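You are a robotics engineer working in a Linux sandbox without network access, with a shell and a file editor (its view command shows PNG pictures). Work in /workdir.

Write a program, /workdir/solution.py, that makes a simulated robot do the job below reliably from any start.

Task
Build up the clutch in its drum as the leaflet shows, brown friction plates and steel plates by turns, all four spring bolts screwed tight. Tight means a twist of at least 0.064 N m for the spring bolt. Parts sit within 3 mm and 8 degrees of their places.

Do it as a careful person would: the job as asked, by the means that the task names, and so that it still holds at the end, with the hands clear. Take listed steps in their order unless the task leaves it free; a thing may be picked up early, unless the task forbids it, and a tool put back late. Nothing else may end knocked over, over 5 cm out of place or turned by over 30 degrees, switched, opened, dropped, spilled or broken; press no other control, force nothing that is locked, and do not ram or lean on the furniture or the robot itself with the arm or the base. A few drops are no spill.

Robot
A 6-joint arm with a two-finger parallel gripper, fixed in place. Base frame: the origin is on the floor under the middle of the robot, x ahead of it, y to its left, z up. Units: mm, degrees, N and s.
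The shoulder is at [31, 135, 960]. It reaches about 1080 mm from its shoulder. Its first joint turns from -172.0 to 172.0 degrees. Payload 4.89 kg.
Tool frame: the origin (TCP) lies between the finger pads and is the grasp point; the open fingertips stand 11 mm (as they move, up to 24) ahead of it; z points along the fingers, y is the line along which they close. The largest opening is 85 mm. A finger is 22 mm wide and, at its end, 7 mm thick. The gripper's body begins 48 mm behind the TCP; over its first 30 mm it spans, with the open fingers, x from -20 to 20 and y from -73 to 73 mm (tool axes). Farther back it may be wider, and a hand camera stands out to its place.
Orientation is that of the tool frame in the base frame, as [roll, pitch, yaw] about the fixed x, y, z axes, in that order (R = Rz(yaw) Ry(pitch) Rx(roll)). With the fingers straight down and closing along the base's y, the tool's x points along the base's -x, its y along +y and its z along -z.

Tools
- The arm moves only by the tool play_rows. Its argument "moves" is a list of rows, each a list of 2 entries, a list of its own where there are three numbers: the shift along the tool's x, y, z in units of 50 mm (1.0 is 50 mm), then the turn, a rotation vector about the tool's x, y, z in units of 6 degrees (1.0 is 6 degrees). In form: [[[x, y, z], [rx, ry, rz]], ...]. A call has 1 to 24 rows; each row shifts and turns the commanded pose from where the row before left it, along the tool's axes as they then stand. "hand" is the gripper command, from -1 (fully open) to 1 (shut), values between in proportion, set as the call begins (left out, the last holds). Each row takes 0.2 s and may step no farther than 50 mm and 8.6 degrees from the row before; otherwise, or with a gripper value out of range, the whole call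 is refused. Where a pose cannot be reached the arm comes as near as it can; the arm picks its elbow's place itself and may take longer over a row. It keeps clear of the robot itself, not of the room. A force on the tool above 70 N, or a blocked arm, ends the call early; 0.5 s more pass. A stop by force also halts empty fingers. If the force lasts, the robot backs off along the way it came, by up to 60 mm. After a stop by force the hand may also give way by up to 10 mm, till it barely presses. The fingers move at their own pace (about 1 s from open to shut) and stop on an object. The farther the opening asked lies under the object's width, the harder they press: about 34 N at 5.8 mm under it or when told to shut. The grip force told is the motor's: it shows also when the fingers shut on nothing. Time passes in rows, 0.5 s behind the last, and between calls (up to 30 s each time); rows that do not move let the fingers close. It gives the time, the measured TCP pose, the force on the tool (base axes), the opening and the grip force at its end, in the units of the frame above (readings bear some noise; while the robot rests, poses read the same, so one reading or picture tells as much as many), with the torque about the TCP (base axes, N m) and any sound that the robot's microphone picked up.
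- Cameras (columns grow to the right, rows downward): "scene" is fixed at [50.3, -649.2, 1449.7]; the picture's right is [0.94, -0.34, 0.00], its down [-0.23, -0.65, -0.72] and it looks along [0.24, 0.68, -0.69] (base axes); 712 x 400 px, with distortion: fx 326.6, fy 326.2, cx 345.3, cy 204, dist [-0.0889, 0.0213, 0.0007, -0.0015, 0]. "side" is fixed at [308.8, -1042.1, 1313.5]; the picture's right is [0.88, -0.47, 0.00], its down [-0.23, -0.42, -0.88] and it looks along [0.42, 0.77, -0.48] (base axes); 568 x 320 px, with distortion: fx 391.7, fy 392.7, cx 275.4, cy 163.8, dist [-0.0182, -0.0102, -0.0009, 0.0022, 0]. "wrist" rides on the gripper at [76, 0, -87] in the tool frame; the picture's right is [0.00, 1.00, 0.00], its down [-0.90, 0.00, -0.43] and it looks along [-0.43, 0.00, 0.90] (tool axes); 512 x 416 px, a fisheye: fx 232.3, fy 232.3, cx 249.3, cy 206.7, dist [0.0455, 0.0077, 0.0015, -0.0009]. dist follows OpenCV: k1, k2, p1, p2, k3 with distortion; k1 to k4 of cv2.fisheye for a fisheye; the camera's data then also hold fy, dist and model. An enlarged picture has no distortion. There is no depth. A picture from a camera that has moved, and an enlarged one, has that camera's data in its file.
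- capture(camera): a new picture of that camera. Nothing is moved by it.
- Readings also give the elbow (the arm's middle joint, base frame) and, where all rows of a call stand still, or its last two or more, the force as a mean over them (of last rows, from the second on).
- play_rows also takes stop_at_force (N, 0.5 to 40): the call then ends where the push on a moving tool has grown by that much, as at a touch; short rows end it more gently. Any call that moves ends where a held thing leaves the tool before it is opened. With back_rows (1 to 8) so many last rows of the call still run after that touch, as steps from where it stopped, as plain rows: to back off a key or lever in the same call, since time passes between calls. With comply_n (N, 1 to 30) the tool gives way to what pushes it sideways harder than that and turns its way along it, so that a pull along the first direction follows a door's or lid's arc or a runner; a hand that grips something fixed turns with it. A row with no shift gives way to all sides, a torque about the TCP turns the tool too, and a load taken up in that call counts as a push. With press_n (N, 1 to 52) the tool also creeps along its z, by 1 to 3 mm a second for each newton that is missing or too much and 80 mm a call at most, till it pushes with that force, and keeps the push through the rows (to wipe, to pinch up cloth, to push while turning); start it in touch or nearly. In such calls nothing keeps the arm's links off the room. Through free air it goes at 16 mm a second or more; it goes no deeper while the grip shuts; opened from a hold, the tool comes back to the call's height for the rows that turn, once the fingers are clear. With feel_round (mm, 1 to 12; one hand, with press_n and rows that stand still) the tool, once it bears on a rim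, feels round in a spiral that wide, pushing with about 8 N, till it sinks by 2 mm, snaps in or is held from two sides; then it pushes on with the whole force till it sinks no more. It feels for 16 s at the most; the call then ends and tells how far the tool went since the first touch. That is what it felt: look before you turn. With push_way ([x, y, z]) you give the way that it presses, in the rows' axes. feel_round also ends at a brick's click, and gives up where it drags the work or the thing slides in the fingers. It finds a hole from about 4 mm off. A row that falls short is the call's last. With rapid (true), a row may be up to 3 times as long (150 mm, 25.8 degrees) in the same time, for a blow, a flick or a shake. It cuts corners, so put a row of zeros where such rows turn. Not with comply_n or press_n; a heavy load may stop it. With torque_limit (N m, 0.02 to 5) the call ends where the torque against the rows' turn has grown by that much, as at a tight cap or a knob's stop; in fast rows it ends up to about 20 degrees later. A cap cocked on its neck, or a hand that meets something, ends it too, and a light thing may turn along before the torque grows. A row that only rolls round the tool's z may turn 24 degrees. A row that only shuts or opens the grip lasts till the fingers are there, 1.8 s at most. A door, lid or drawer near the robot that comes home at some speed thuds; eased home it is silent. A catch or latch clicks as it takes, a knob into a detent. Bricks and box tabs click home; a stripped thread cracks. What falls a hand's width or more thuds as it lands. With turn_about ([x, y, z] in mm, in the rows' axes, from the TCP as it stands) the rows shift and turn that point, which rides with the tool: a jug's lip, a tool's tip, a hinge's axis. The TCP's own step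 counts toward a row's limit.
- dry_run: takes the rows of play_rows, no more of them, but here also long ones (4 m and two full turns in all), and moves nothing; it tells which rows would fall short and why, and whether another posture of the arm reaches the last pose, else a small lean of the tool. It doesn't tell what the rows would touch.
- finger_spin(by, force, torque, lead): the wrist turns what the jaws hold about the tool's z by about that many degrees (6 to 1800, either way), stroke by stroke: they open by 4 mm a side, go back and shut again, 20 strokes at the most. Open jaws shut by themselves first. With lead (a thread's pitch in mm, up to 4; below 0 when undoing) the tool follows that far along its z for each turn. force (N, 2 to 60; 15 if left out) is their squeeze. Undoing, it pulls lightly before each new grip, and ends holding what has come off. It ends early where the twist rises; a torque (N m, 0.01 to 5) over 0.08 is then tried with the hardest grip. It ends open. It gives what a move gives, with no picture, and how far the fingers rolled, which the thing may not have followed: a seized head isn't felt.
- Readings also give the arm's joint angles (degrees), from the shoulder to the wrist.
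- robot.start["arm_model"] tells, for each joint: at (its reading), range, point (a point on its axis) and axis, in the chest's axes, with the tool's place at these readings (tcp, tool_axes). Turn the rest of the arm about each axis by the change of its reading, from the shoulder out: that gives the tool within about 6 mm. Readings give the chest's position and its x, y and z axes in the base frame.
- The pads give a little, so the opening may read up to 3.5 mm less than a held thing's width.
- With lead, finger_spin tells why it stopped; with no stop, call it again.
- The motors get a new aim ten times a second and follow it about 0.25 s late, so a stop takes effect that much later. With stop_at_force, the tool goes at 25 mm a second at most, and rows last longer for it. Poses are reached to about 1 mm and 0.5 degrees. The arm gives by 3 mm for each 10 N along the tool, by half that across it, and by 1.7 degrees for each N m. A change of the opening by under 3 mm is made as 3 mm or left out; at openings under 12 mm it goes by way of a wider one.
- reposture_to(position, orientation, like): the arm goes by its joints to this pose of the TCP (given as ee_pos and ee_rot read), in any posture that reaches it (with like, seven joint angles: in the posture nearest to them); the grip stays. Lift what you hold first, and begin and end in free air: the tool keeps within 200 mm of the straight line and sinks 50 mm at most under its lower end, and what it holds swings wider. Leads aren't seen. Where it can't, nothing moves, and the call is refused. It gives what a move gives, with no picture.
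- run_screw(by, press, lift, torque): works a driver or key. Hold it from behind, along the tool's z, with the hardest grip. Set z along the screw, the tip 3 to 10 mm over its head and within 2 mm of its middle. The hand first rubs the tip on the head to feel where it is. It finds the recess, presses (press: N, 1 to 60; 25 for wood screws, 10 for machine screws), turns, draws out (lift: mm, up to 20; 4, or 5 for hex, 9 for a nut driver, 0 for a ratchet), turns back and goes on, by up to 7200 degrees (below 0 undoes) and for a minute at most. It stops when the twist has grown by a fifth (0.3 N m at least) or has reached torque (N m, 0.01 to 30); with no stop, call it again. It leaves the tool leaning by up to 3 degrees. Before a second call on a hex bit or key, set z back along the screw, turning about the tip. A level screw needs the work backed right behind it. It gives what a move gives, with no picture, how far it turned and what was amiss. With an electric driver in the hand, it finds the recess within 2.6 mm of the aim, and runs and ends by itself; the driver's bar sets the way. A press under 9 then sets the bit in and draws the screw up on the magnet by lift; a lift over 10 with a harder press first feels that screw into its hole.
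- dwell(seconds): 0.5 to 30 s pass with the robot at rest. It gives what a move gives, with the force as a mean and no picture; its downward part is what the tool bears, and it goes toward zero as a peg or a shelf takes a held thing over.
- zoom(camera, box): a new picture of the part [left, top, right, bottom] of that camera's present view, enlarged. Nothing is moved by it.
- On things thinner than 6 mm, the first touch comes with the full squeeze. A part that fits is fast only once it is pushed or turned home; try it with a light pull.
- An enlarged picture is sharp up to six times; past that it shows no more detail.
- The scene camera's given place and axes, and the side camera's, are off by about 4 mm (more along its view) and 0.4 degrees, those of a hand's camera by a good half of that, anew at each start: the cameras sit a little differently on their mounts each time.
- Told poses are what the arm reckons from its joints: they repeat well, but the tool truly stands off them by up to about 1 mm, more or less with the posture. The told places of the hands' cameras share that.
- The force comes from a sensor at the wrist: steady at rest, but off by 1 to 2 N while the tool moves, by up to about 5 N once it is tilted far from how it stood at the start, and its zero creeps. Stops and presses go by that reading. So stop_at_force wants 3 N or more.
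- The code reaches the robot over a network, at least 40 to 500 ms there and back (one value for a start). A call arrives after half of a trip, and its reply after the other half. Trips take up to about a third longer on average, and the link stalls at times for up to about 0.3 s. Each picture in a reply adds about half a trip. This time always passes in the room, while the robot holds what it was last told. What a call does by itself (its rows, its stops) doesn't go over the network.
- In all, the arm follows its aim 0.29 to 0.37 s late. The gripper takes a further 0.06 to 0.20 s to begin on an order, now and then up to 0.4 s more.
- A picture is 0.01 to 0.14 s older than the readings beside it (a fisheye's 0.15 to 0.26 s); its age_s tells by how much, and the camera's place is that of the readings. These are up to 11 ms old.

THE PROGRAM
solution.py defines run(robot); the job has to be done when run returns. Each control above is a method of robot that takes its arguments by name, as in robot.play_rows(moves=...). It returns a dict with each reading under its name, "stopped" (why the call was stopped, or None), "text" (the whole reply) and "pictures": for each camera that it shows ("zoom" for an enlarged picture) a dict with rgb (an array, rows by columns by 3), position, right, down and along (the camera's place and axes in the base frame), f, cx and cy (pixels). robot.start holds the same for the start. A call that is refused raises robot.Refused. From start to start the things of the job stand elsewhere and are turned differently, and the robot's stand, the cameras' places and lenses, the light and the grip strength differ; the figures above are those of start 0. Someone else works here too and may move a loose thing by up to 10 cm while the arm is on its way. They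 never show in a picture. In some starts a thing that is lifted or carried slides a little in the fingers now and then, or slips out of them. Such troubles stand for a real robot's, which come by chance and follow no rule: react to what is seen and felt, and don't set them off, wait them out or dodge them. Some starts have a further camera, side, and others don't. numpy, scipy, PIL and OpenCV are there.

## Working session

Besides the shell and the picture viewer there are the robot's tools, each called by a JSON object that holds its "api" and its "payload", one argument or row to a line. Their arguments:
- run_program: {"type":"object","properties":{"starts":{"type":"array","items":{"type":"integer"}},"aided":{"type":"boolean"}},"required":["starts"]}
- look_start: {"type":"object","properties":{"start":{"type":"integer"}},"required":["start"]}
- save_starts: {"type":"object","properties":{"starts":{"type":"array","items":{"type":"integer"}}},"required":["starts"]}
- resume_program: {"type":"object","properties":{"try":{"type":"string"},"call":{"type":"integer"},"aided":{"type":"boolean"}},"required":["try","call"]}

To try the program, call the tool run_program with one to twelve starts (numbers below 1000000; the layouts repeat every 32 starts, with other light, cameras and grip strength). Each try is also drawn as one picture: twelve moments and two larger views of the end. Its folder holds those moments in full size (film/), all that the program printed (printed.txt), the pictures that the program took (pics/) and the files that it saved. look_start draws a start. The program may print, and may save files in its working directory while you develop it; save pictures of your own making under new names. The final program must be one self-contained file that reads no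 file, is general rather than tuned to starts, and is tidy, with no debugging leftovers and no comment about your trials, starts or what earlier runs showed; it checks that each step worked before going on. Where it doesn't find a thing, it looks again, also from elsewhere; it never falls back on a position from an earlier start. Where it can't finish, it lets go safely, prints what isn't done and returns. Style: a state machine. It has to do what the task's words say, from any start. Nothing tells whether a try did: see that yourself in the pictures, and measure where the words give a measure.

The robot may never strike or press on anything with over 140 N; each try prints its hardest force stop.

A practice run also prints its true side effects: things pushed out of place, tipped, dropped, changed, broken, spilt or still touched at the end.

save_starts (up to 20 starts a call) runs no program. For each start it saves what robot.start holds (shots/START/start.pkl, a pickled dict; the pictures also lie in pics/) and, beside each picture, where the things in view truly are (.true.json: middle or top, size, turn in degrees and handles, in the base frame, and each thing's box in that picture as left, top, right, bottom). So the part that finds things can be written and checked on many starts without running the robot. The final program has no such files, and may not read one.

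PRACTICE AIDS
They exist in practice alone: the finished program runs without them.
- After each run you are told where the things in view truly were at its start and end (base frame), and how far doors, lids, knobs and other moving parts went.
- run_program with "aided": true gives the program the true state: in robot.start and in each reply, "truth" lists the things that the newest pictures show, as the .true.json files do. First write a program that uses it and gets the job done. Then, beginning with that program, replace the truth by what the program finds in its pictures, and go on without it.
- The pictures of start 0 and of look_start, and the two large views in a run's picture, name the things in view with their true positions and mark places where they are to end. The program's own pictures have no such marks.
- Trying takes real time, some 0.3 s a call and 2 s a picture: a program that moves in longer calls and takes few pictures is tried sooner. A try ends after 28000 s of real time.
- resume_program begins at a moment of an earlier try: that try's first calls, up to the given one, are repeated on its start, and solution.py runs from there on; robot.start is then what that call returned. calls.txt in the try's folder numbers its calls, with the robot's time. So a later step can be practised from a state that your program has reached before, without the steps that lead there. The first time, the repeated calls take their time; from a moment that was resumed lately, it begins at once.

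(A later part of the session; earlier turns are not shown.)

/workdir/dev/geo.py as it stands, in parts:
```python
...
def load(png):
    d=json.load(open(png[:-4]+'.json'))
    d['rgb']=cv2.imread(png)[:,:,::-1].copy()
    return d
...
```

View /workdir/pics/a.png

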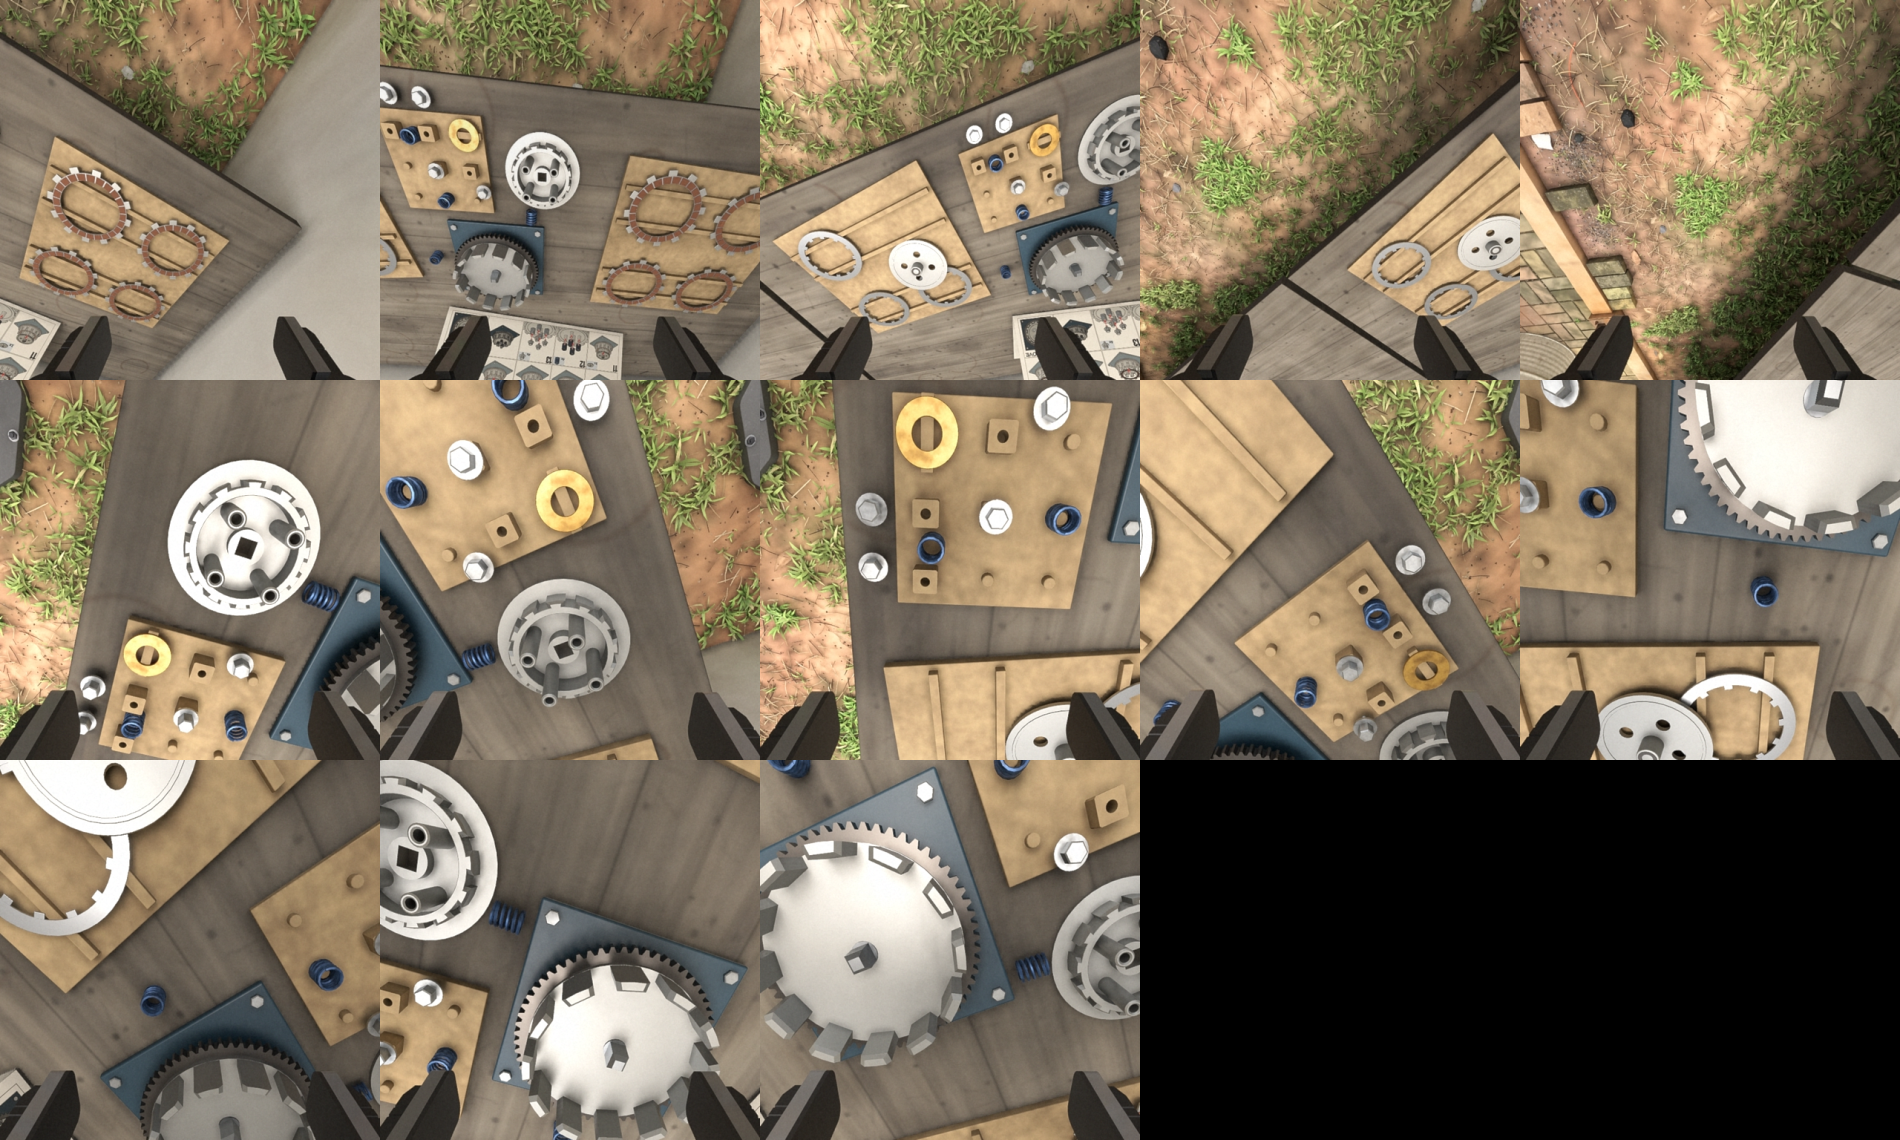

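```bash
cd /workdir; ls; wc -l src/*.py dev/*.py; cat src/a_geometry.py src/b_shapes.py
```

```text
dev
pics
runs
shots
solution.py
src
start0
  115 src/a_geometry.py
  152 src/b_shapes.py
  134 src/c_arm.py
  208 src/d_vision.py
   62 dev/ef.py
   44 dev/geo.py
   16 dev/m1.py
   23 dev/m2.py
   10 dev/m3.py
   47 dev/m4.py
   27 dev/m5.py
  609 dev/main.py
   39 dev/rb.py
   19 dev/t_survey.py
    9 dev/tile.py
 1514 total
"""Builds up a multi-plate clutch in its drum.

Order of the leaflet: thrust washer, hub, four friction plates and three steel
plates by turns, pressure plate, four springs, four spring bolts.

Every part is found by fitting a model of its edges to pictures of the wrist
camera, is measured again in the hand, and is checked where it was put.
Lengths are in mm and angles in degrees.
"""
import itertools

import cv2
import numpy as np
from scipy.optimize import least_squares
from scipy.spatial import ConvexHull
from scipy.spatial.transform import Rotation

UP = np.array([0.0, 0.0, 1.0])


# ---------------------------------------------------------------- geometry

def unit(v):
    return v / np.maximum(np.linalg.norm(v, axis=-1, keepdims=True), 1e-9)


def turn(vector):
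    """Rotation matrix of a rotation vector."""
    return cv2.Rodrigues(np.radians(np.asarray(vector, float)))[0]


def turn_vector(matrix):
    return Rotation.from_matrix(matrix).as_rotvec(degrees=True)


def about_z(angle):
    return turn([0, 0, angle])


def heading(angle):
    return about_z(angle)[:, 0]


def bearing(v):
    return float(np.degrees(np.arctan2(v[1], v[0])))


def wrap(angle, period=360.0):
    return (angle + period / 2) % period - period / 2


def between(a, b):
    return float(np.degrees(np.arctan2(np.linalg.norm(np.cross(a, b)), a @ b)))


def swing(a, b):
    """The least rotation that takes direction a to direction b."""
    axis = np.cross(a, b)
    if np.linalg.norm(axis) < 1e-9:
        axis = np.cross(a, [1.0, 0.1, 0.0])
    return turn(unit(axis) * between(a, b))


def apart(a, b):
    """Distance as seen from above."""
    return float(np.hypot(a[0] - b[0], a[1] - b[1]))


def at_height(p, z):
    return np.array([p[0], p[1], z], float)


class Pose:
    """A place and an orientation."""

    def __init__(self, p=(0, 0, 0), R=None):
        self.p = np.array(p, float)
        self.R = np.eye(3) if R is None else np.array(R, float)

    def __matmul__(self, other):
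        return Pose(self(other.p), self.R @ other.R)

    def __call__(self, points):
        return np.asarray(points, float) @ self.R.T + self.p

    @property
    def inv(self):
        return Pose(-self.p @ self.R, self.R.T)

    @property
    def axis(self):
        return self.R[:, 2]

    @property
    def tilt(self):
        return between(self.axis, UP)

    @property
    def yaw(self):
        return bearing((swing(self.axis, UP) @ self.R)[:, 0])

    def shifted(self, by):
        return Pose(self.p + by, self.R)

    def raised(self, by):
        return self.shifted(UP * by)

    def varied(self, x):
        """Shifted by x[:3] and turned by x[3:], both in its own axes."""
        return self @ Pose(x[:3], turn(x[3:]))


def level(p, yaw=0.0):
    return Pose(p, about_z(yaw))


# ------------------------------------------------------- shapes of the parts
# An edge point is a row: place (3), direction (3), shade.  Shade 1 says that
# the face on the left of the direction is the darker one, 0 says nothing.

def arc(r, z, count, start=0.0, end=360.0, centre=(0, 0), shade=0):
    a = np.radians(start + (end - start) * (np.arange(count) + 0.5) / count)
    c, s, one = np.cos(a), np.sin(a), np.ones(count)
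    return np.c_[centre[0] + r * c, centre[1] + r * s, z * one, -s, c, 0 * one, shade * one]


def line(a, b, count, shade=0):
    a, b = np.array(a, float), np.array(b, float)
    t = (np.arange(count)[:, None] + 1.0) / (count + 1)
    return np.c_[a + (b - a) * t, np.tile([*unit(b - a), shade], (count, 1))]


def chain(corners, count, closed=False):
    corners = list(corners) + ([corners[0]] if closed else [])
    return np.vstack([line(a, b, count) for a, b in zip(corners, corners[1:])])


def placed(edges, pose):
    return np.c_[pose(edges[:, :3]), edges[:, 3:6] @ pose.R.T, edges[:, 6]]


def around(count, edges, first=0.0):
    edges = np.vstack(edges)
    return np.vstack([placed(edges, level((0, 0, 0), first + 360 * i / count)) for i in range(count)])


def quad(r1, w1, r2, w2, z):
    return np.array([[r1, -w1, z], [r2, -w2, z], [r2, w2, z], [r1, w1, z]], float)


def square(half, z):
    return quad(-half, half, half, half, z)


def cylinder(r, z0, z1, centre=(0, 0), sides=20):
    return np.vstack([arc(r, z, sides, centre=centre)[:, :3] for z in (z0, z1)])


def copies(count, corners, first=0.0):
    return [np.vstack(corners) @ about_z(first + 360 * i / count).T for i in range(count)]


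class Shape:
    """A part's edges, the convex lumps that can hide them, and its round shafts.

    The origin is the middle of its underside.  `period` is the turn after
    which it looks the same, `circle` the radius and height of its outline.
    """

    def __init__(self, name, edges, lumps=(), period=360.0, circle=None, shafts=()):
        self.name, self.period, self.circle, self.shafts = name, period, circle, shafts
        self.edges = np.vstack(edges)
        self.lumps = list(lumps)
        self.planes = [np.unique(ConvexHull(lump).equations.round(5), axis=0) for lump in self.lumps]

    def hides(self, points, eye):
        """Which points (own axes) this part hides from the eye."""
        hidden = np.zeros(len(points), bool)
        sight = unit(eye - points)
        for planes in self.planes:
            rate = sight @ planes[:, :3].T
            reach = -(points @ planes[:, :3].T + planes[:, 3] + 0.2) / np.where(abs(rate) < 1e-9, 1e-9, rate)
            enter = np.where(rate < 0, reach, 0).max(1)
            hidden |= enter < np.where(rate >= 0, reach, np.inf).min(1)
        return hidden

    def seen_from(self, eye):
        """The edge points, shaft outlines included, that show from the eye (own axes)."""
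        edges = [self.edges]
        for r, z0, z1, centre, count in self.shafts:
            to_eye = eye[:2] - np.array(centre)
            spread = np.degrees(np.arccos(min(1.0, r / max(np.hypot(*to_eye), 1e-6))))
            for side in (-1, 1):
                foot = r * heading(bearing(to_eye) + side * spread) + [*centre, 0]
                edges.append(line(foot + UP * z0, foot + UP * z1, count))
        edges = np.vstack(edges)
        return edges[~self.hides(edges[:, :3], eye)]


DRUM_FLOOR, DRUM_TOP, SHAFT_TOP = 40.0, 73.1, 62.0
HUB_FLANGE, HUB_WALL_TOP, POST_TOP = 4.0, 22.9, 51.0
POST_CIRCLE, POST_RADIUS, KNOB_RADIUS, KNOB_TOP = 26.0, 5.9, 10.4, 21.0
POSTS = [POST_CIRCLE * heading(45 + 90 * i) for i in range(4)]
SPRING_RADIUS, SPRING_LENGTH = 9.5, 22.0
SHANK, FLANGE_TOP, BOLT_LENGTH, FLANGE_RADIUS, HEAD_WIDTH = 12.0, 14.5, 24.0, 10.5, 12.0
THICKNESS = {'washer': 2.0, 'hub': HUB_FLANGE, 'friction plate': 3.5, 'steel plate': 2.0, 'pressure plate': 4.0}
BOARD, RAIL = 9.0, 17.0


def drum_shape():
    top = quad(59.2, 6.0, 64.2, 7.55, DRUM_TOP)
    neck, foot = (quad(57.25, 8.56, 63.45, 10.3, z) for z in (DRUM_TOP - 3, DRUM_FLOOR))
    finger = [chain(top[[2, 3, 0, 1]], 2), line(neck[3], neck[0], 2), line(foot[3], foot[0], 2)]
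    finger += [line(a, b, 2) for a, b in zip(neck, foot)]
    finger += [line((64.2, 7.55 * s, DRUM_TOP), (64.8, 0, DRUM_TOP), 1) for s in (-1, 1)]
    shaft = [square(3.6, SHAFT_TOP), square(6, SHAFT_TOP - 3.6), square(6, DRUM_FLOOR)]
    edges = [around(12, finger, 15), chain(shaft[0], 2, True), chain(shaft[1], 3, True)]
    lumps = copies(12, [top, neck, foot], 15) + [np.vstack(shaft)]
    return Shape('drum', edges, lumps, 90, (64.5, DRUM_TOP))


def hub_shape():
    top = quad(39.4, 3.7, 42.1, 3.7, HUB_WALL_TOP)
    neck, foot = (quad(38.9, 6.2, 42.9, 7.4, z) for z in (HUB_WALL_TOP - 3, HUB_FLANGE))
    spline = [chain(top, 1), line(neck[1], foot[1], 1), line(neck[2], foot[2], 1), arc(39.4, HUB_WALL_TOP, 1, 10, 20)]
    edges = [arc(55, HUB_FLANGE, 48), arc(34.7, HUB_WALL_TOP, 36), arc(12.5, 16, 12), around(12, spline, 15),
             chain(square(6.25, 16), 3, True)]
    edges += [arc(3.1, POST_TOP - 1.1, 8, centre=post) for post in POSTS]
    wall = [arc(r, z, 2, -15, 45)[:, :3] for r in (35.4, 39.8) for z in (HUB_FLANGE, HUB_WALL_TOP)]
    lumps = copies(12, [top, neck, foot], 15) + copies(12, wall)
    lumps += [cylinder(POST_RADIUS, HUB_FLANGE, POST_TOP - 1.3, post, 10) for post in POSTS]
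    shafts = [(POST_RADIUS, 28, POST_TOP, post[:2], 4) for post in POSTS]
    return Shape('hub', edges, lumps, 90, (55, HUB_FLANGE), shafts)


def friction_shape():
    z = THICKNESS['friction plate']
    pad = [arc(54.3, z, 2, 1.5, 13.5, shade=1), arc(45.3, z, 2, 1.5, 13.5, shade=-1)]
    groove = [line((45.3, 0.65 * s, z), (54.3, 0.65 * s, z), 1, s) for s in (-1, 1)]
    tab = chain(quad(56, 5.9, 63.6, 5.9, z - 1), 2)
    return Shape('friction plate', [around(24, pad + groove), around(12, [tab])], (), 30, (54.6, z))


def steel_shape():
    z = THICKNESS['steel plate']
    tooth = quad(40.4, 3.5, 44.3, 3.5, z)
    sector = [arc(55, z, 5, 0, 30), arc(44.45, z, 3, 7, 23), line(tooth[0], tooth[3], 3),
              line(tooth[0], tooth[1], 2), line(tooth[3], tooth[2], 2)]
    return Shape('steel plate', [around(12, sector)], (), 30, (55, z))


def pressure_shape():
    z = THICKNESS['pressure plate']
    edges = [arc(55, z, 60), arc(8.5, KNOB_TOP, 16, shade=1), arc(4.95, KNOB_TOP, 12, shade=-1)]
    edges += [arc(6.5, z, 16, centre=post) for post in POSTS]
    lumps = [cylinder(KNOB_RADIUS, z, KNOB_TOP - 0.5), cylinder(55, 0, z, sides=36)]
    return Shape('pressure plate', edges, lumps, 90, (55, z), [(KNOB_RADIUS, z, KNOB_TOP, (0, 0), 4)])


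def washer_shape():
    z = THICKNESS['washer']
    return Shape('washer', [arc(18.9, z, 40), arc(9, z, 24)], (), 1, (19, z))


DRUM, HUB, WASHER = drum_shape(), hub_shape(), washer_shape()
FRICTION, STEEL, PRESSURE = friction_shape(), steel_shape(), pressure_shape()
```

```bash
cd /workdir; cat src/c_arm.py; cat dev/build.sh dev/t_survey.py
```

```text
# ------------------------------------------------------------------ the arm

HAND_DOWN = np.diag([-1.0, 1.0, -1.0])
STILL = [[0, 0, 0], [0, 0, 0]]
FULL_OPENING = 85.0


def tip_lead(opening):
    """How far the fingertips stand ahead of the TCP; they swing on a parallel link."""
    return float(np.sqrt(57.5 ** 2 - (opening / 2 - 5.7) ** 2)) - 33.0


def hand_down(yaw, back=UP):
    """Tool axes with the wrist towards `back`; at yaw 0 the camera is on the robot's side."""
    return swing(UP, back) @ about_z(yaw) @ HAND_DOWN


def box(x, y, z):
    return np.array(list(itertools.product(x, y, z)), float)


def hand_lumps(opening):
    """The gripper as convex lumps, in the tool's axes."""
    y, tip = opening / 2, tip_lead(opening)
    pad = np.vstack([box((-11, 11), (y, y + 7), (tip,)), box((-11, 11), (y, y + 10), (tip - 38,))])
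    knuckle = np.vstack([box((-15, 15), (y, y + 14), (tip - 36,)), box((-20, 20), (y, y + 31), (tip - 47,)),
                         box((-20, 20), (5, min(73, y + 44)), (-85,))])
    return [pad, pad * [1, -1, 1], knuckle, knuckle * [1, -1, 1], box((-37, 37), (-42, 42), (-58, -150))]


class Arm:
    """Moves the tool, keeps track of the commanded pose and knows the arm's reach."""

    def __init__(self, robot):
        self.robot = robot
        self.reading = robot.start
        self.aim = self.pose
        self.asked = FULL_OPENING
        model = robot.start['arm_model']
        points = np.array(model['point']) + robot.start['chest position']
        pitch, wrist_axis = np.array(model['axis'][1]), np.array(model['axis'][5])
        tcp = np.array(model['tcp']) + robot.start['chest position']
        span = lambda a, b: np.linalg.norm(np.cross(points[a] - points[b], pitch))
        self.shoulder = at_height(points[0], points[1][2])
        self.side_offset = (tcp - points[0]) @ pitch
        self.stretch = span(3, 1) + span(4, 3)
        self.wrist_link = abs((points[6] - points[5]) @ wrist_axis)
        self.tool_length = (tcp - points[5]) @ self.pose.axis

    @property
    def pose(self):
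        return Pose(self.reading['ee_pos'], Rotation.from_euler('xyz', self.reading['ee_rot'], degrees=True).as_matrix())

    @property
    def opening(self):
        return self.reading['opening']

    @property
    def force(self):
        return np.array(self.reading.get('mean force', self.reading['ft_force']))

    def outward(self, p):
        """Bearing of a place as seen from the arm's first axis."""
        return bearing(p - self.shoulder)

    def posture(self, pose):
        """Reach to spare, the last joint's angle and the two wrist points for a tool pose."""
        wrist = pose.p - self.tool_length * pose.axis
        radius = max(apart(wrist, self.shoulder), self.side_offset + 1)
        pitch = heading(self.outward(wrist) - np.degrees(np.arcsin(self.side_offset / radius)) + 90)
        link = unit(np.cross(pose.axis, pitch))
        forearm_end = wrist - self.wrist_link * link
        spare = self.stretch - np.linalg.norm(forearm_end - self.side_offset * pitch - self.shoulder)
        roll = bearing([-pose.R[:, 0] @ link, pose.R[:, 1] @ link])
        return spare, roll, (wrist, forearm_end, forearm_end - self.side_offset * pitch)

    def reaches(self, pose, spare=4.0):
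        left, roll, _ = self.posture(pose)
        return left >= spare and abs(roll) < 160

    def drawn_in(self, pose, spare=6.0):
        """The pose, brought towards the robot as far as needed to be in reach."""
        for _ in range(8):
            short = spare - self.posture(pose)[0]
            if short <= 0:
                break
            pose = pose.shifted(-(short + 0.2) * heading(self.outward(pose.p)))
        return pose

    def line_to(self, start, goal, step):
        """Poses along a straight way; the hand never rolls through its joint's stop."""
        def split(pose):
            lean = swing(UP, -pose.axis)
            out = self.outward(pose.p)
            return turn_vector(lean), out + wrap(bearing((lean.T @ pose.R @ HAND_DOWN)[:, 0]) - out)
        (lean0, yaw0), (lean1, yaw1) = split(start), split(goal)
        rotation = np.hypot(np.linalg.norm(lean1 - lean0), yaw1 - yaw0)
        count = int(np.ceil(max(np.linalg.norm(goal.p - start.p) / step, rotation / 7.5, 1e-6)))
        return [Pose(start.p + (goal.p - start.p) * t, turn(lean0 + (lean1 - lean0) * t) @ about_z(yaw0 + (yaw1 - yaw0) * t) @ HAND_DOWN)
                for t in np.arange(1, count + 1) / count]

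    def move(self, *goals, step=45.0, settle=0, **options):
        """Goes through the goals in straight lines; returns why it stopped early, if it did."""
        way = [self.aim]
        for goal in goals:
            way += self.line_to(way[-1], goal, step)
        way += [way[-1]] * settle
        while len(way) > 1:
            part, way = way[:25], way[min(24, len(way) - 1):]
            steps = [a.inv @ b for a, b in zip(part, part[1:])]
            rows = [[(s.p / 50).round(5).tolist(), (turn_vector(s.R) / 6).round(5).tolist()] for s in steps]
            self.reading = self.robot.play_rows(moves=rows, **options)
            self.aim = part[-1]
            if self.reading['stopped']:
                self.aim = self.nearest_on(part)
                return self.reading['stopped']
        return None

    def nearest_on(self, way):
        """The pose on a way that the tool got to."""
        now = self.pose
        fine = [pose for a, b in zip(way, way[1:]) for pose in [a] + self.line_to(a, b, 0.25)]
        return min(fine, key=lambda pose: np.linalg.norm(pose.p - now.p) + np.linalg.norm(pose.R - now.R) * 40)

    def rest(self):
        """Lets the arm settle and takes its pose as the commanded one."""
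        self.reading = self.robot.play_rows(moves=[STILL] * 2)
        self.aim = self.pose

    def set_hand(self, opening):
        self.asked = float(np.clip(opening, 0, FULL_OPENING))
        self.reading = self.robot.play_rows(moves=[STILL], hand=1 - 2 * self.asked / FULL_OPENING)

#!/bin/bash
# builds main.py (the program) and solution.py (the program plus an optional development trailer)
cd /workdir
cat src/[a-z]_*.py > dev/main.py
cp dev/main.py solution.py
[ -n "$1" ] && cat dev/$1 >> solution.py
python3 -c "import ast;ast.parse(open('/workdir/solution.py').read())"

def run(robot):
    import pickle
    arm=Arm(robot); cam=Camera(arm)
    print(arm.shoulder,arm.side_offset,arm.stretch,arm.wrist_link,arm.tool_length, arm.posture(arm.pose)[:2], robot.start['joint angles'])
    truth={t['name']:t for t in robot.start['truth']}
    z=1050
    for az in (30,5,-20,-45,-70):
        p=at_height(arm.shoulder+620*heading(az),z)
        goal=Pose(p,hand_down(az,turn(-15*heading(az+90))@UP))
        r=arm.move(goal,settle=3)
        print(r,arm.posture(arm.pose)[:2],arm.reading['joint angles'])
        cam.look(at_height(arm.shoulder+720*heading(az),750),260)
    w=truth['bronze thrust washer']; K=level(w['centre'],w['yaw']+90)
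    for dx,dy in ((20,60),(20,-100),(170,-100),(170,60)):
        c=at_height(K([dx,dy,0]),755); az=arm.outward(c)
        for yaw in (-70,70):
            arm.move(arm.drawn_in(Pose(at_height(c,905),hand_down(az+yaw))),settle=3)
            cam.look(c,125)
```

```bash
cd /workdir; cat src/d_vision.py; cat dev/tile.py dev/geo.py
```

```text
# ------------------------------------------------------------------- seeing

def camera_pose(picture):
    axes = Rotation.from_matrix(np.array([picture['right'], picture['down'], picture['along']]).T)
    return Pose(picture['position'], axes.as_matrix())


class Camera:
    """The wrist camera.  `error` is its true pose relative to the told one."""

    def __init__(self, arm):
        self.arm = arm
        picture = arm.robot.start['pictures']['wrist']
        self.lens = {key: picture[key] for key in ('f', 'cx', 'cy', 'dist')}
        self.size = np.array(picture['rgb'].shape[1::-1])
        self.mount = arm.pose.inv @ camera_pose(picture)
        self.error = Pose()
        self.grey = np.ones(3)

    def look(self, centre, radius):
        """An enlarged picture that shows a ball round the centre."""
        middle = (self.arm.pose @ self.mount).inv(centre)
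        rim = middle + arc(radius, 0, 16)[:, :3] @ swing(UP, unit(middle)).T
        off = np.arctan2(np.hypot(rim[:, 0], rim[:, 1]), rim[:, 2])
        off = off * (1 + sum(k * off ** (2 * i + 2) for i, k in enumerate(self.lens['dist'])))
        pixels = unit(rim[:, :2]) * off[:, None] * self.lens['f'] + [self.lens['cx'], self.lens['cy']]
        low = np.clip(pixels.min(0), 0, self.size - 40)
        high = np.clip(pixels.max(0), low + 30, self.size)
        reply = self.arm.robot.zoom(camera='wrist', box=[int(v) for v in (*low, *high)])
        return View(reply['pictures']['zoom'], self, self.arm.opening)


class View:
    """One enlarged picture and the place that it was taken from."""

    def __init__(self, picture, camera, opening):
        self.camera = camera
        self.told = camera_pose(picture)
        self.tool = self.told @ camera.mount.inv
        self.f, self.middle = picture['f'], np.array([picture['cx'], picture['cy']])
        self.image = cv2.GaussianBlur(picture['rgb'].astype(np.float32), (0, 0), 0.8)
        self.clear = (cv2.blur(self.image.max(2), (9, 9)) > 6).astype(np.uint8)
        self.clear[:3] = self.clear[-3:] = self.clear[:, :3] = self.clear[:, -3:] = 0
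        for lump in hand_lumps(opening):
            front = self.eye.inv(self.tool(lump * [1, 1, 1]))
            front[:, 2] = np.maximum(front[:, 2], 8)
            outline = cv2.convexHull(self.pixels(self.eye(front)).round().astype(np.int32))
            cv2.fillConvexPoly(self.clear, outline, 0)
        self.clear = cv2.erode(self.clear, np.ones((7, 7), np.uint8))
        self.fields = {}

    @property
    def eye(self):
        return self.told @ self.camera.error

    def pixels(self, points, eye=None):
        q = (eye or self.eye).inv(points)
        return self.f * q[..., :2] / np.maximum(q[..., 2:], 1.0) + self.middle

    def rays(self, pixels):
        pixels = np.asarray(pixels, float)
        return unit(np.concatenate([(pixels - self.middle) / self.f, np.ones_like(pixels[..., :1])], -1)) @ self.eye.R.T

    def on_plane(self, pixels, z):
        rays = self.rays(pixels)
        return self.eye.p + rays * (z - self.eye.p[2]) / np.minimum(rays[..., 2:], -1e-3)

    def grain(self, p):
        """Size of a pixel at a place."""
        return max(self.eye.inv(p)[2], 1.0) / self.f

    @staticmethod
    def sample(image, pixels, smooth=True):
        pixels = np.asarray(pixels, np.float32)
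        flat = pixels.reshape(-1, pixels.shape[-2], 2)
        values = cv2.remap(image, flat, None, cv2.INTER_LINEAR if smooth else cv2.INTER_NEAREST)
        return values.reshape(pixels.shape[:-1] + image.shape[2:])

    def shows(self, points):
        return self.sample(self.clear, self.pixels(np.atleast_2d(points)), False) > 0

    def from_above(self, centre, half, grain):
        """The picture laid on the level plane through the centre: image, clear mask, places."""
        steps = np.arange(-half, half + grain / 2, grain)
        places = centre + np.stack([*np.meshgrid(steps, steps), np.zeros((len(steps),) * 2)], -1)
        pixels = self.pixels(places)
        blur = 0.45 * grain / self.grain(centre)
        image = cv2.GaussianBlur(self.image, (0, 0), blur) if blur > 0.6 else self.image
        return self.sample(image, pixels), self.sample(self.clear, pixels, False), places

    def field(self, blur):
        if blur not in self.fields:
            self.fields[blur] = edge_field(self.image, self.clear, blur)
        return self.fields[blur]

    def agreement(self, places, directions, blur):
        """How well edges of the picture run along the given ones, from -1 to 1 for each."""
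        pixels = self.pixels(places)
        along = unit(self.pixels(places + directions) - pixels)
        field = self.sample(self.field(blur), pixels)
        return -field[..., 0] * (along[..., 0] ** 2 - along[..., 1] ** 2) - field[..., 1] * 2 * along[..., 0] * along[..., 1]

    def match(self, edges, reach, eye=None):
        """For each edge point the picture's edge within reach: pixel, normal, found."""
        pixels = self.pixels(edges[:, :3], eye)
        along = unit(self.pixels(edges[:, :3] + 0.2 * edges[:, 3:6], eye) - pixels)
        normal = np.c_[along[:, 1], -along[:, 0]]
        offsets = np.arange(-reach - 1, reach + 1.01, 0.5)
        track = pixels[:, None] + normal[:, None] * offsets[:, None]
        before, middle, after = (self.sample(self.image, track + k * along[:, None]) for k in (-1.5, 0, 1.5))
        profile = (before + middle + after) / 3
        change = profile[:, 2:] - profile[:, :-2]
        slope = np.linalg.norm(change, axis=2)
        lengthwise = np.linalg.norm(after - before, axis=2)[:, 2:-2] / 3
        inner = slope[:, 1:-1]
        peaks = (inner >= slope[:, :-2]) & (inner >= slope[:, 2:]) & (inner > 4) & (lengthwise < 0.6 * inner)
        peaks &= edges[:, 6:] * change[:, 1:-1].sum(2) <= 0
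        merit = peaks * np.sqrt(inner) * np.exp(-(offsets[2:-2] / reach) ** 2)
        rows, best = np.arange(len(edges)), merit.argmax(1)
        a, b, c = (slope[rows, best + k] for k in range(3))
        offset = offsets[best + 2] + 0.25 * (a - c) / np.minimum(a - 2 * b + c, -1e-6)
        return pixels + normal * offset[:, None], normal, merit.max(1) > 0


def edge_field(image, clear, blur):
    """Edge direction (as a doubled angle) times a strength that levels off at 1."""
    image = cv2.GaussianBlur(image, (0, 0), blur)
    gx, gy = (cv2.Sobel(image, -1, *order, scale=np.hypot(blur, 1) / 8) for order in ((1, 0), (0, 1)))
    xx, yy, xy = (gx * gx).sum(2), (gy * gy).sum(2), (gx * gy).sum(2)
    return np.dstack([xx - yy, 2 * xy]) * (clear / (xx + yy + 40))[..., None].astype(np.float32)


def visible_edges(shape, pose, view, behind=()):
    """A part's edge points (own axes) that neither the hand nor the parts in `behind` hide."""
    edges = shape.seen_from(pose.inv(view.eye.p))
    points = pose(edges[:, :3])
    shown = view.shows(points)
    for other, place in behind:
        shown &= ~other.hides(place.inv(points), place.inv(view.eye.p))
    return edges[shown]


def solve(residuals, x, spread, scale):
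    """One robust Gauss-Newton step; x is expected to lie within `spread` of zero."""
    r = residuals(x)
    slopes = np.stack([(residuals(x + 1e-3 * e) - r) / 1e-3 for e in np.eye(len(x))], 1)
    prior, step = 1 / np.square(spread), np.zeros(len(x))
    for _ in range(6):
        weights = 1 / (1 + ((r + slopes @ step) / scale) ** 2) ** 2
        step = -np.linalg.solve(slopes.T @ (slopes * weights[:, None]) + np.diag(prior), slopes.T @ (weights * r) + prior * x)
    return x + step


def reaches_for(view, p, slack):
    """Ever shorter search lengths, in pixels, for a guess that is `slack` mm off."""
    first = max(slack / view.grain(p), 2.5)
    return np.geomspace(first, 2.0, 3 + int(first > 4) + 2 * int(first > 8)).tolist() + [2.0]


def fit(shape, guess, views, spread, slack=2.0, behind=()):
    """Fits a part's pose; returns it with the share of its visible edges that were found."""
    x = np.zeros(6)
    edges = [visible_edges(shape, guess, view, behind) for view in views]
    seen = [(view, e) for view, e in zip(views, edges) if len(e)]
    if sum(len(e) for e in edges) < 0.12 * len(shape.edges):
        return guess, 0.0
    for reach in reaches_for(views[0], guess.p, slack):
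        matches = [view.match(placed(e, guess.varied(x)), reach) for view, e in seen]

        def residuals(x):
            pose = guess.varied(x)
            return np.concatenate([((view.pixels(pose(e[:, :3])) - pixels) * normal).sum(1)[found]
                                   for (view, e), (pixels, normal, found) in zip(seen, matches)])
        x = solve(residuals, x, spread, max(0.7, reach / 3))
    return guess.varied(x), float((abs(residuals(x)) < 1.0).sum() / sum(len(e) for e in edges))


def best_turn(shape, pose, views, behind=()):
    """The pose, turned about its axis to where the part's edges agree best with the pictures."""
    angles = np.arange(0, shape.period, 1.5 if shape.period <= 30 else 2.5)
    turns = np.array([pose.R @ about_z(a) for a in angles])
    scores = 0
    for view in views:
        edges = shape.edges
        places = np.einsum('aij,nj->ani', turns, edges[:, :3]) + pose.p
        scores = scores + view.agreement(places, np.einsum('aij,nj->ani', turns, edges[:, 3:6]), 1.5).sum(1)
    return Pose(pose.p, turns[np.argmax(scores)])


def circles(view, centre, half, radius, count):
    """Middles of the level circles of that radius that show best round the centre."""
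    grain = float(np.clip(radius / 25, 0.6, 2.0))
    image, clear, places = view.from_above(centre, half + radius, grain)
    field = edge_field(image, cv2.erode(clear, np.ones((5, 5), np.uint8)), 1.0)
    size = int(radius / grain) + 3
    x, y = np.meshgrid(*[np.arange(-size, size + 1.0)] * 2)
    ring = np.exp(-(np.hypot(x, y) - radius / grain) ** 2)
    double = 2 * np.arctan2(y, x)
    score = sum(cv2.filter2D(field[..., i], -1, (ring * wave(double) / ring.sum()).astype(np.float32), borderType=cv2.BORDER_CONSTANT)
                for i, wave in enumerate((np.cos, np.sin)))
    found = []
    while len(found) < count and score.max() > 0.2:
        row, column = np.unravel_index(score.argmax(), score.shape)
        found.append(places[row, column])
        cv2.circle(score, (int(column), int(row)), int(0.3 * radius / grain), 0, -1)
    return found

import sys,cv2,numpy as np
def tile(files,out='/workdir/pics/a.png',h=400,cols=4):
    ims=[cv2.imread(f) if isinstance(f,str) else f[:,:,::-1] for f in files]
    ims=[cv2.resize(i,(int(i.shape[1]*h/i.shape[0]),h),interpolation=cv2.INTER_AREA) for i in ims]
    rows=[np.hstack(ims[i:i+cols]) for i in range(0,len(ims),cols)]
    W=max(r.shape[1] for r in rows)
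    cv2.imwrite(out,np.vstack([np.pad(r,((0,0),(0,W-r.shape[1]),(0,0))) for r in rows]))
if __name__=='__main__':
    tile(sys.argv[3:],h=int(sys.argv[1]),cols=int(sys.argv[2]))
import numpy as np, cv2, json
from scipy.spatial.transform import Rotation as Rot
def load(png):
    d=json.load(open(png[:-4]+'.json'))
    d['rgb']=cv2.imread(png)[:,:,::-1].copy()
    return d
def axes(c): 
    M=np.array([c['right'],c['down'],c['along']],float)
    u,s,vt=np.linalg.svd(M); return u@vt
def K(c): return np.array([[c['f'],0,c['cx']],[0,c.get('fy',c['f']),c['cy']],[0,0,1.]])
def project(c,P):
    P=np.asarray(P,float); sh=P.shape[:-1]
    q=(P.reshape(-1,3)-np.array(c['position']))@axes(c).T
    if c.get('model')=='fisheye':
        r=np.hypot(q[:,0],q[:,1]); th=np.arctan2(r,q[:,2]); k=c['dist']
        td=th*(1+k[0]*th**2+k[1]*th**4+k[2]*th**6+k[3]*th**8)
        s=td/np.maximum(r,1e-9); x=q[:,0]*s; y=q[:,1]*s
    else:
        x=q[:,0]/q[:,2]; y=q[:,1]/q[:,2]
        if c.get('dist'):
            k1,k2,p1,p2,k3=c['dist']; r2=x*x+y*y; g=1+k1*r2+k2*r2**2+k3*r2**3
            x,y=x*g+2*p1*x*y+p2*(r2+2*x*x), y*g+p1*(r2+2*y*y)+2*p2*x*y
    return np.stack([c['f']*x+c['cx'],c.get('fy',c['f'])*y+c['cy']],-1).reshape(*sh,2)
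def ray(c,uv):
    uv=np.asarray(uv,float).reshape(-1,1,2)
    if c.get('model')=='fisheye':
        n=cv2.fisheye.undistortPoints(uv,K(c),np.array(c['dist'],float))
    else:
        n=cv2.undistortPoints(uv,K(c),np.array(c.get('dist') or [0]*5,float))
    d=np.c_[n.reshape(-1,2),np.ones(len(uv))]@axes(c)
    return d/np.linalg.norm(d,axis=1,keepdims=True)
def tri(cs,uvs):
    A=np.zeros((3,3));b=np.zeros(3)
    for c,uv in zip(cs,uvs):
        d=ray(c,uv)[0];M=np.eye(3)-np.outer(d,d);A+=M;b+=M@np.array(c['position'])
    return np.linalg.solve(A,b)
def onplane(c,uv,z):
    d=ray(c,uv);o=np.array(c['position']);return o+d*((z-o[2])/d[:,2])[:,None]
def ortho(c,cx,cy,z,half,res):
    # top view: right=+x, up=+y
    n=int(2*half/res); g=(np.arange(n)-(n-1)/2)*res
    X,Y=np.meshgrid(cx+g,cy-g); uv=project(c,np.stack([X,Y,np.full_like(X,z)],-1)).astype(np.float32)
    return cv2.remap(c['rgb'],uv[...,0],uv[...,1],cv2.INTER_CUBIC)
def save(p,im): cv2.imwrite(p,im[:,:,::-1] if im.ndim==3 else im)
```

```bash
cd /workdir; ls runs runs/010_start3/pics shots/3; python3 dev/tile.py 400 4 $(ls runs/010_start3/pics/*zoom*.png | head -12); cat runs/010_start3/pics/$(ls runs/010_start3/pics | grep zoom | grep json | head -1); python3 - <<E
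import pickle
s=pickle.load(open('shots/3/start.pkl','rb'))
print(s.keys())
E
```

```text
runs:
002_start0
003_start0
004_start0
005_start0
006_start0
007_start0
008_start0
009_start0
010_start1
010_start2
010_start3
010_start4
010_start5
010_start9

runs/010_start3/pics:
000_scene.json
000_scene.png
000_side.json
000_side.png
000_wrist.json
000_wrist.png
002_zoom.json
002_zoom.png
005_zoom.json
005_zoom.png
007_zoom.json
007_zoom.png
010_zoom.json
010_zoom.png
012_zoom.json
012_zoom.png
015_zoom.json
015_zoom.png
018_zoom.json
018_zoom.png
021_zoom.json
021_zoom.png
024_zoom.json
024_zoom.png
027_zoom.json
027_zoom.png
030_zoom.json
030_zoom.png
033_zoom.json
033_zoom.png
036_zoom.json
036_zoom.png

shots/3:
pics
start.pkl
{"position": [514.3, 262.4, 1114.1], "right": [-0.5001, 0.8659, -0.0001], "down": [0.6573, 0.3797, 0.651], "along": [0.5638, 0.3255, -0.7591], "f": 324.8, "cx": 257.7, "cy": 371.7, "age_s": 0.197}dict_keys(['stopped', 'text', 'time_s', 'ee_pos', 'ee_rot', 'ft_force', 'ft_torque', 'opening', 'grasp_force', 'joint angles', 'elbow', 'chest position', 'chest axes', 'pictures', 'arm_model'])
```

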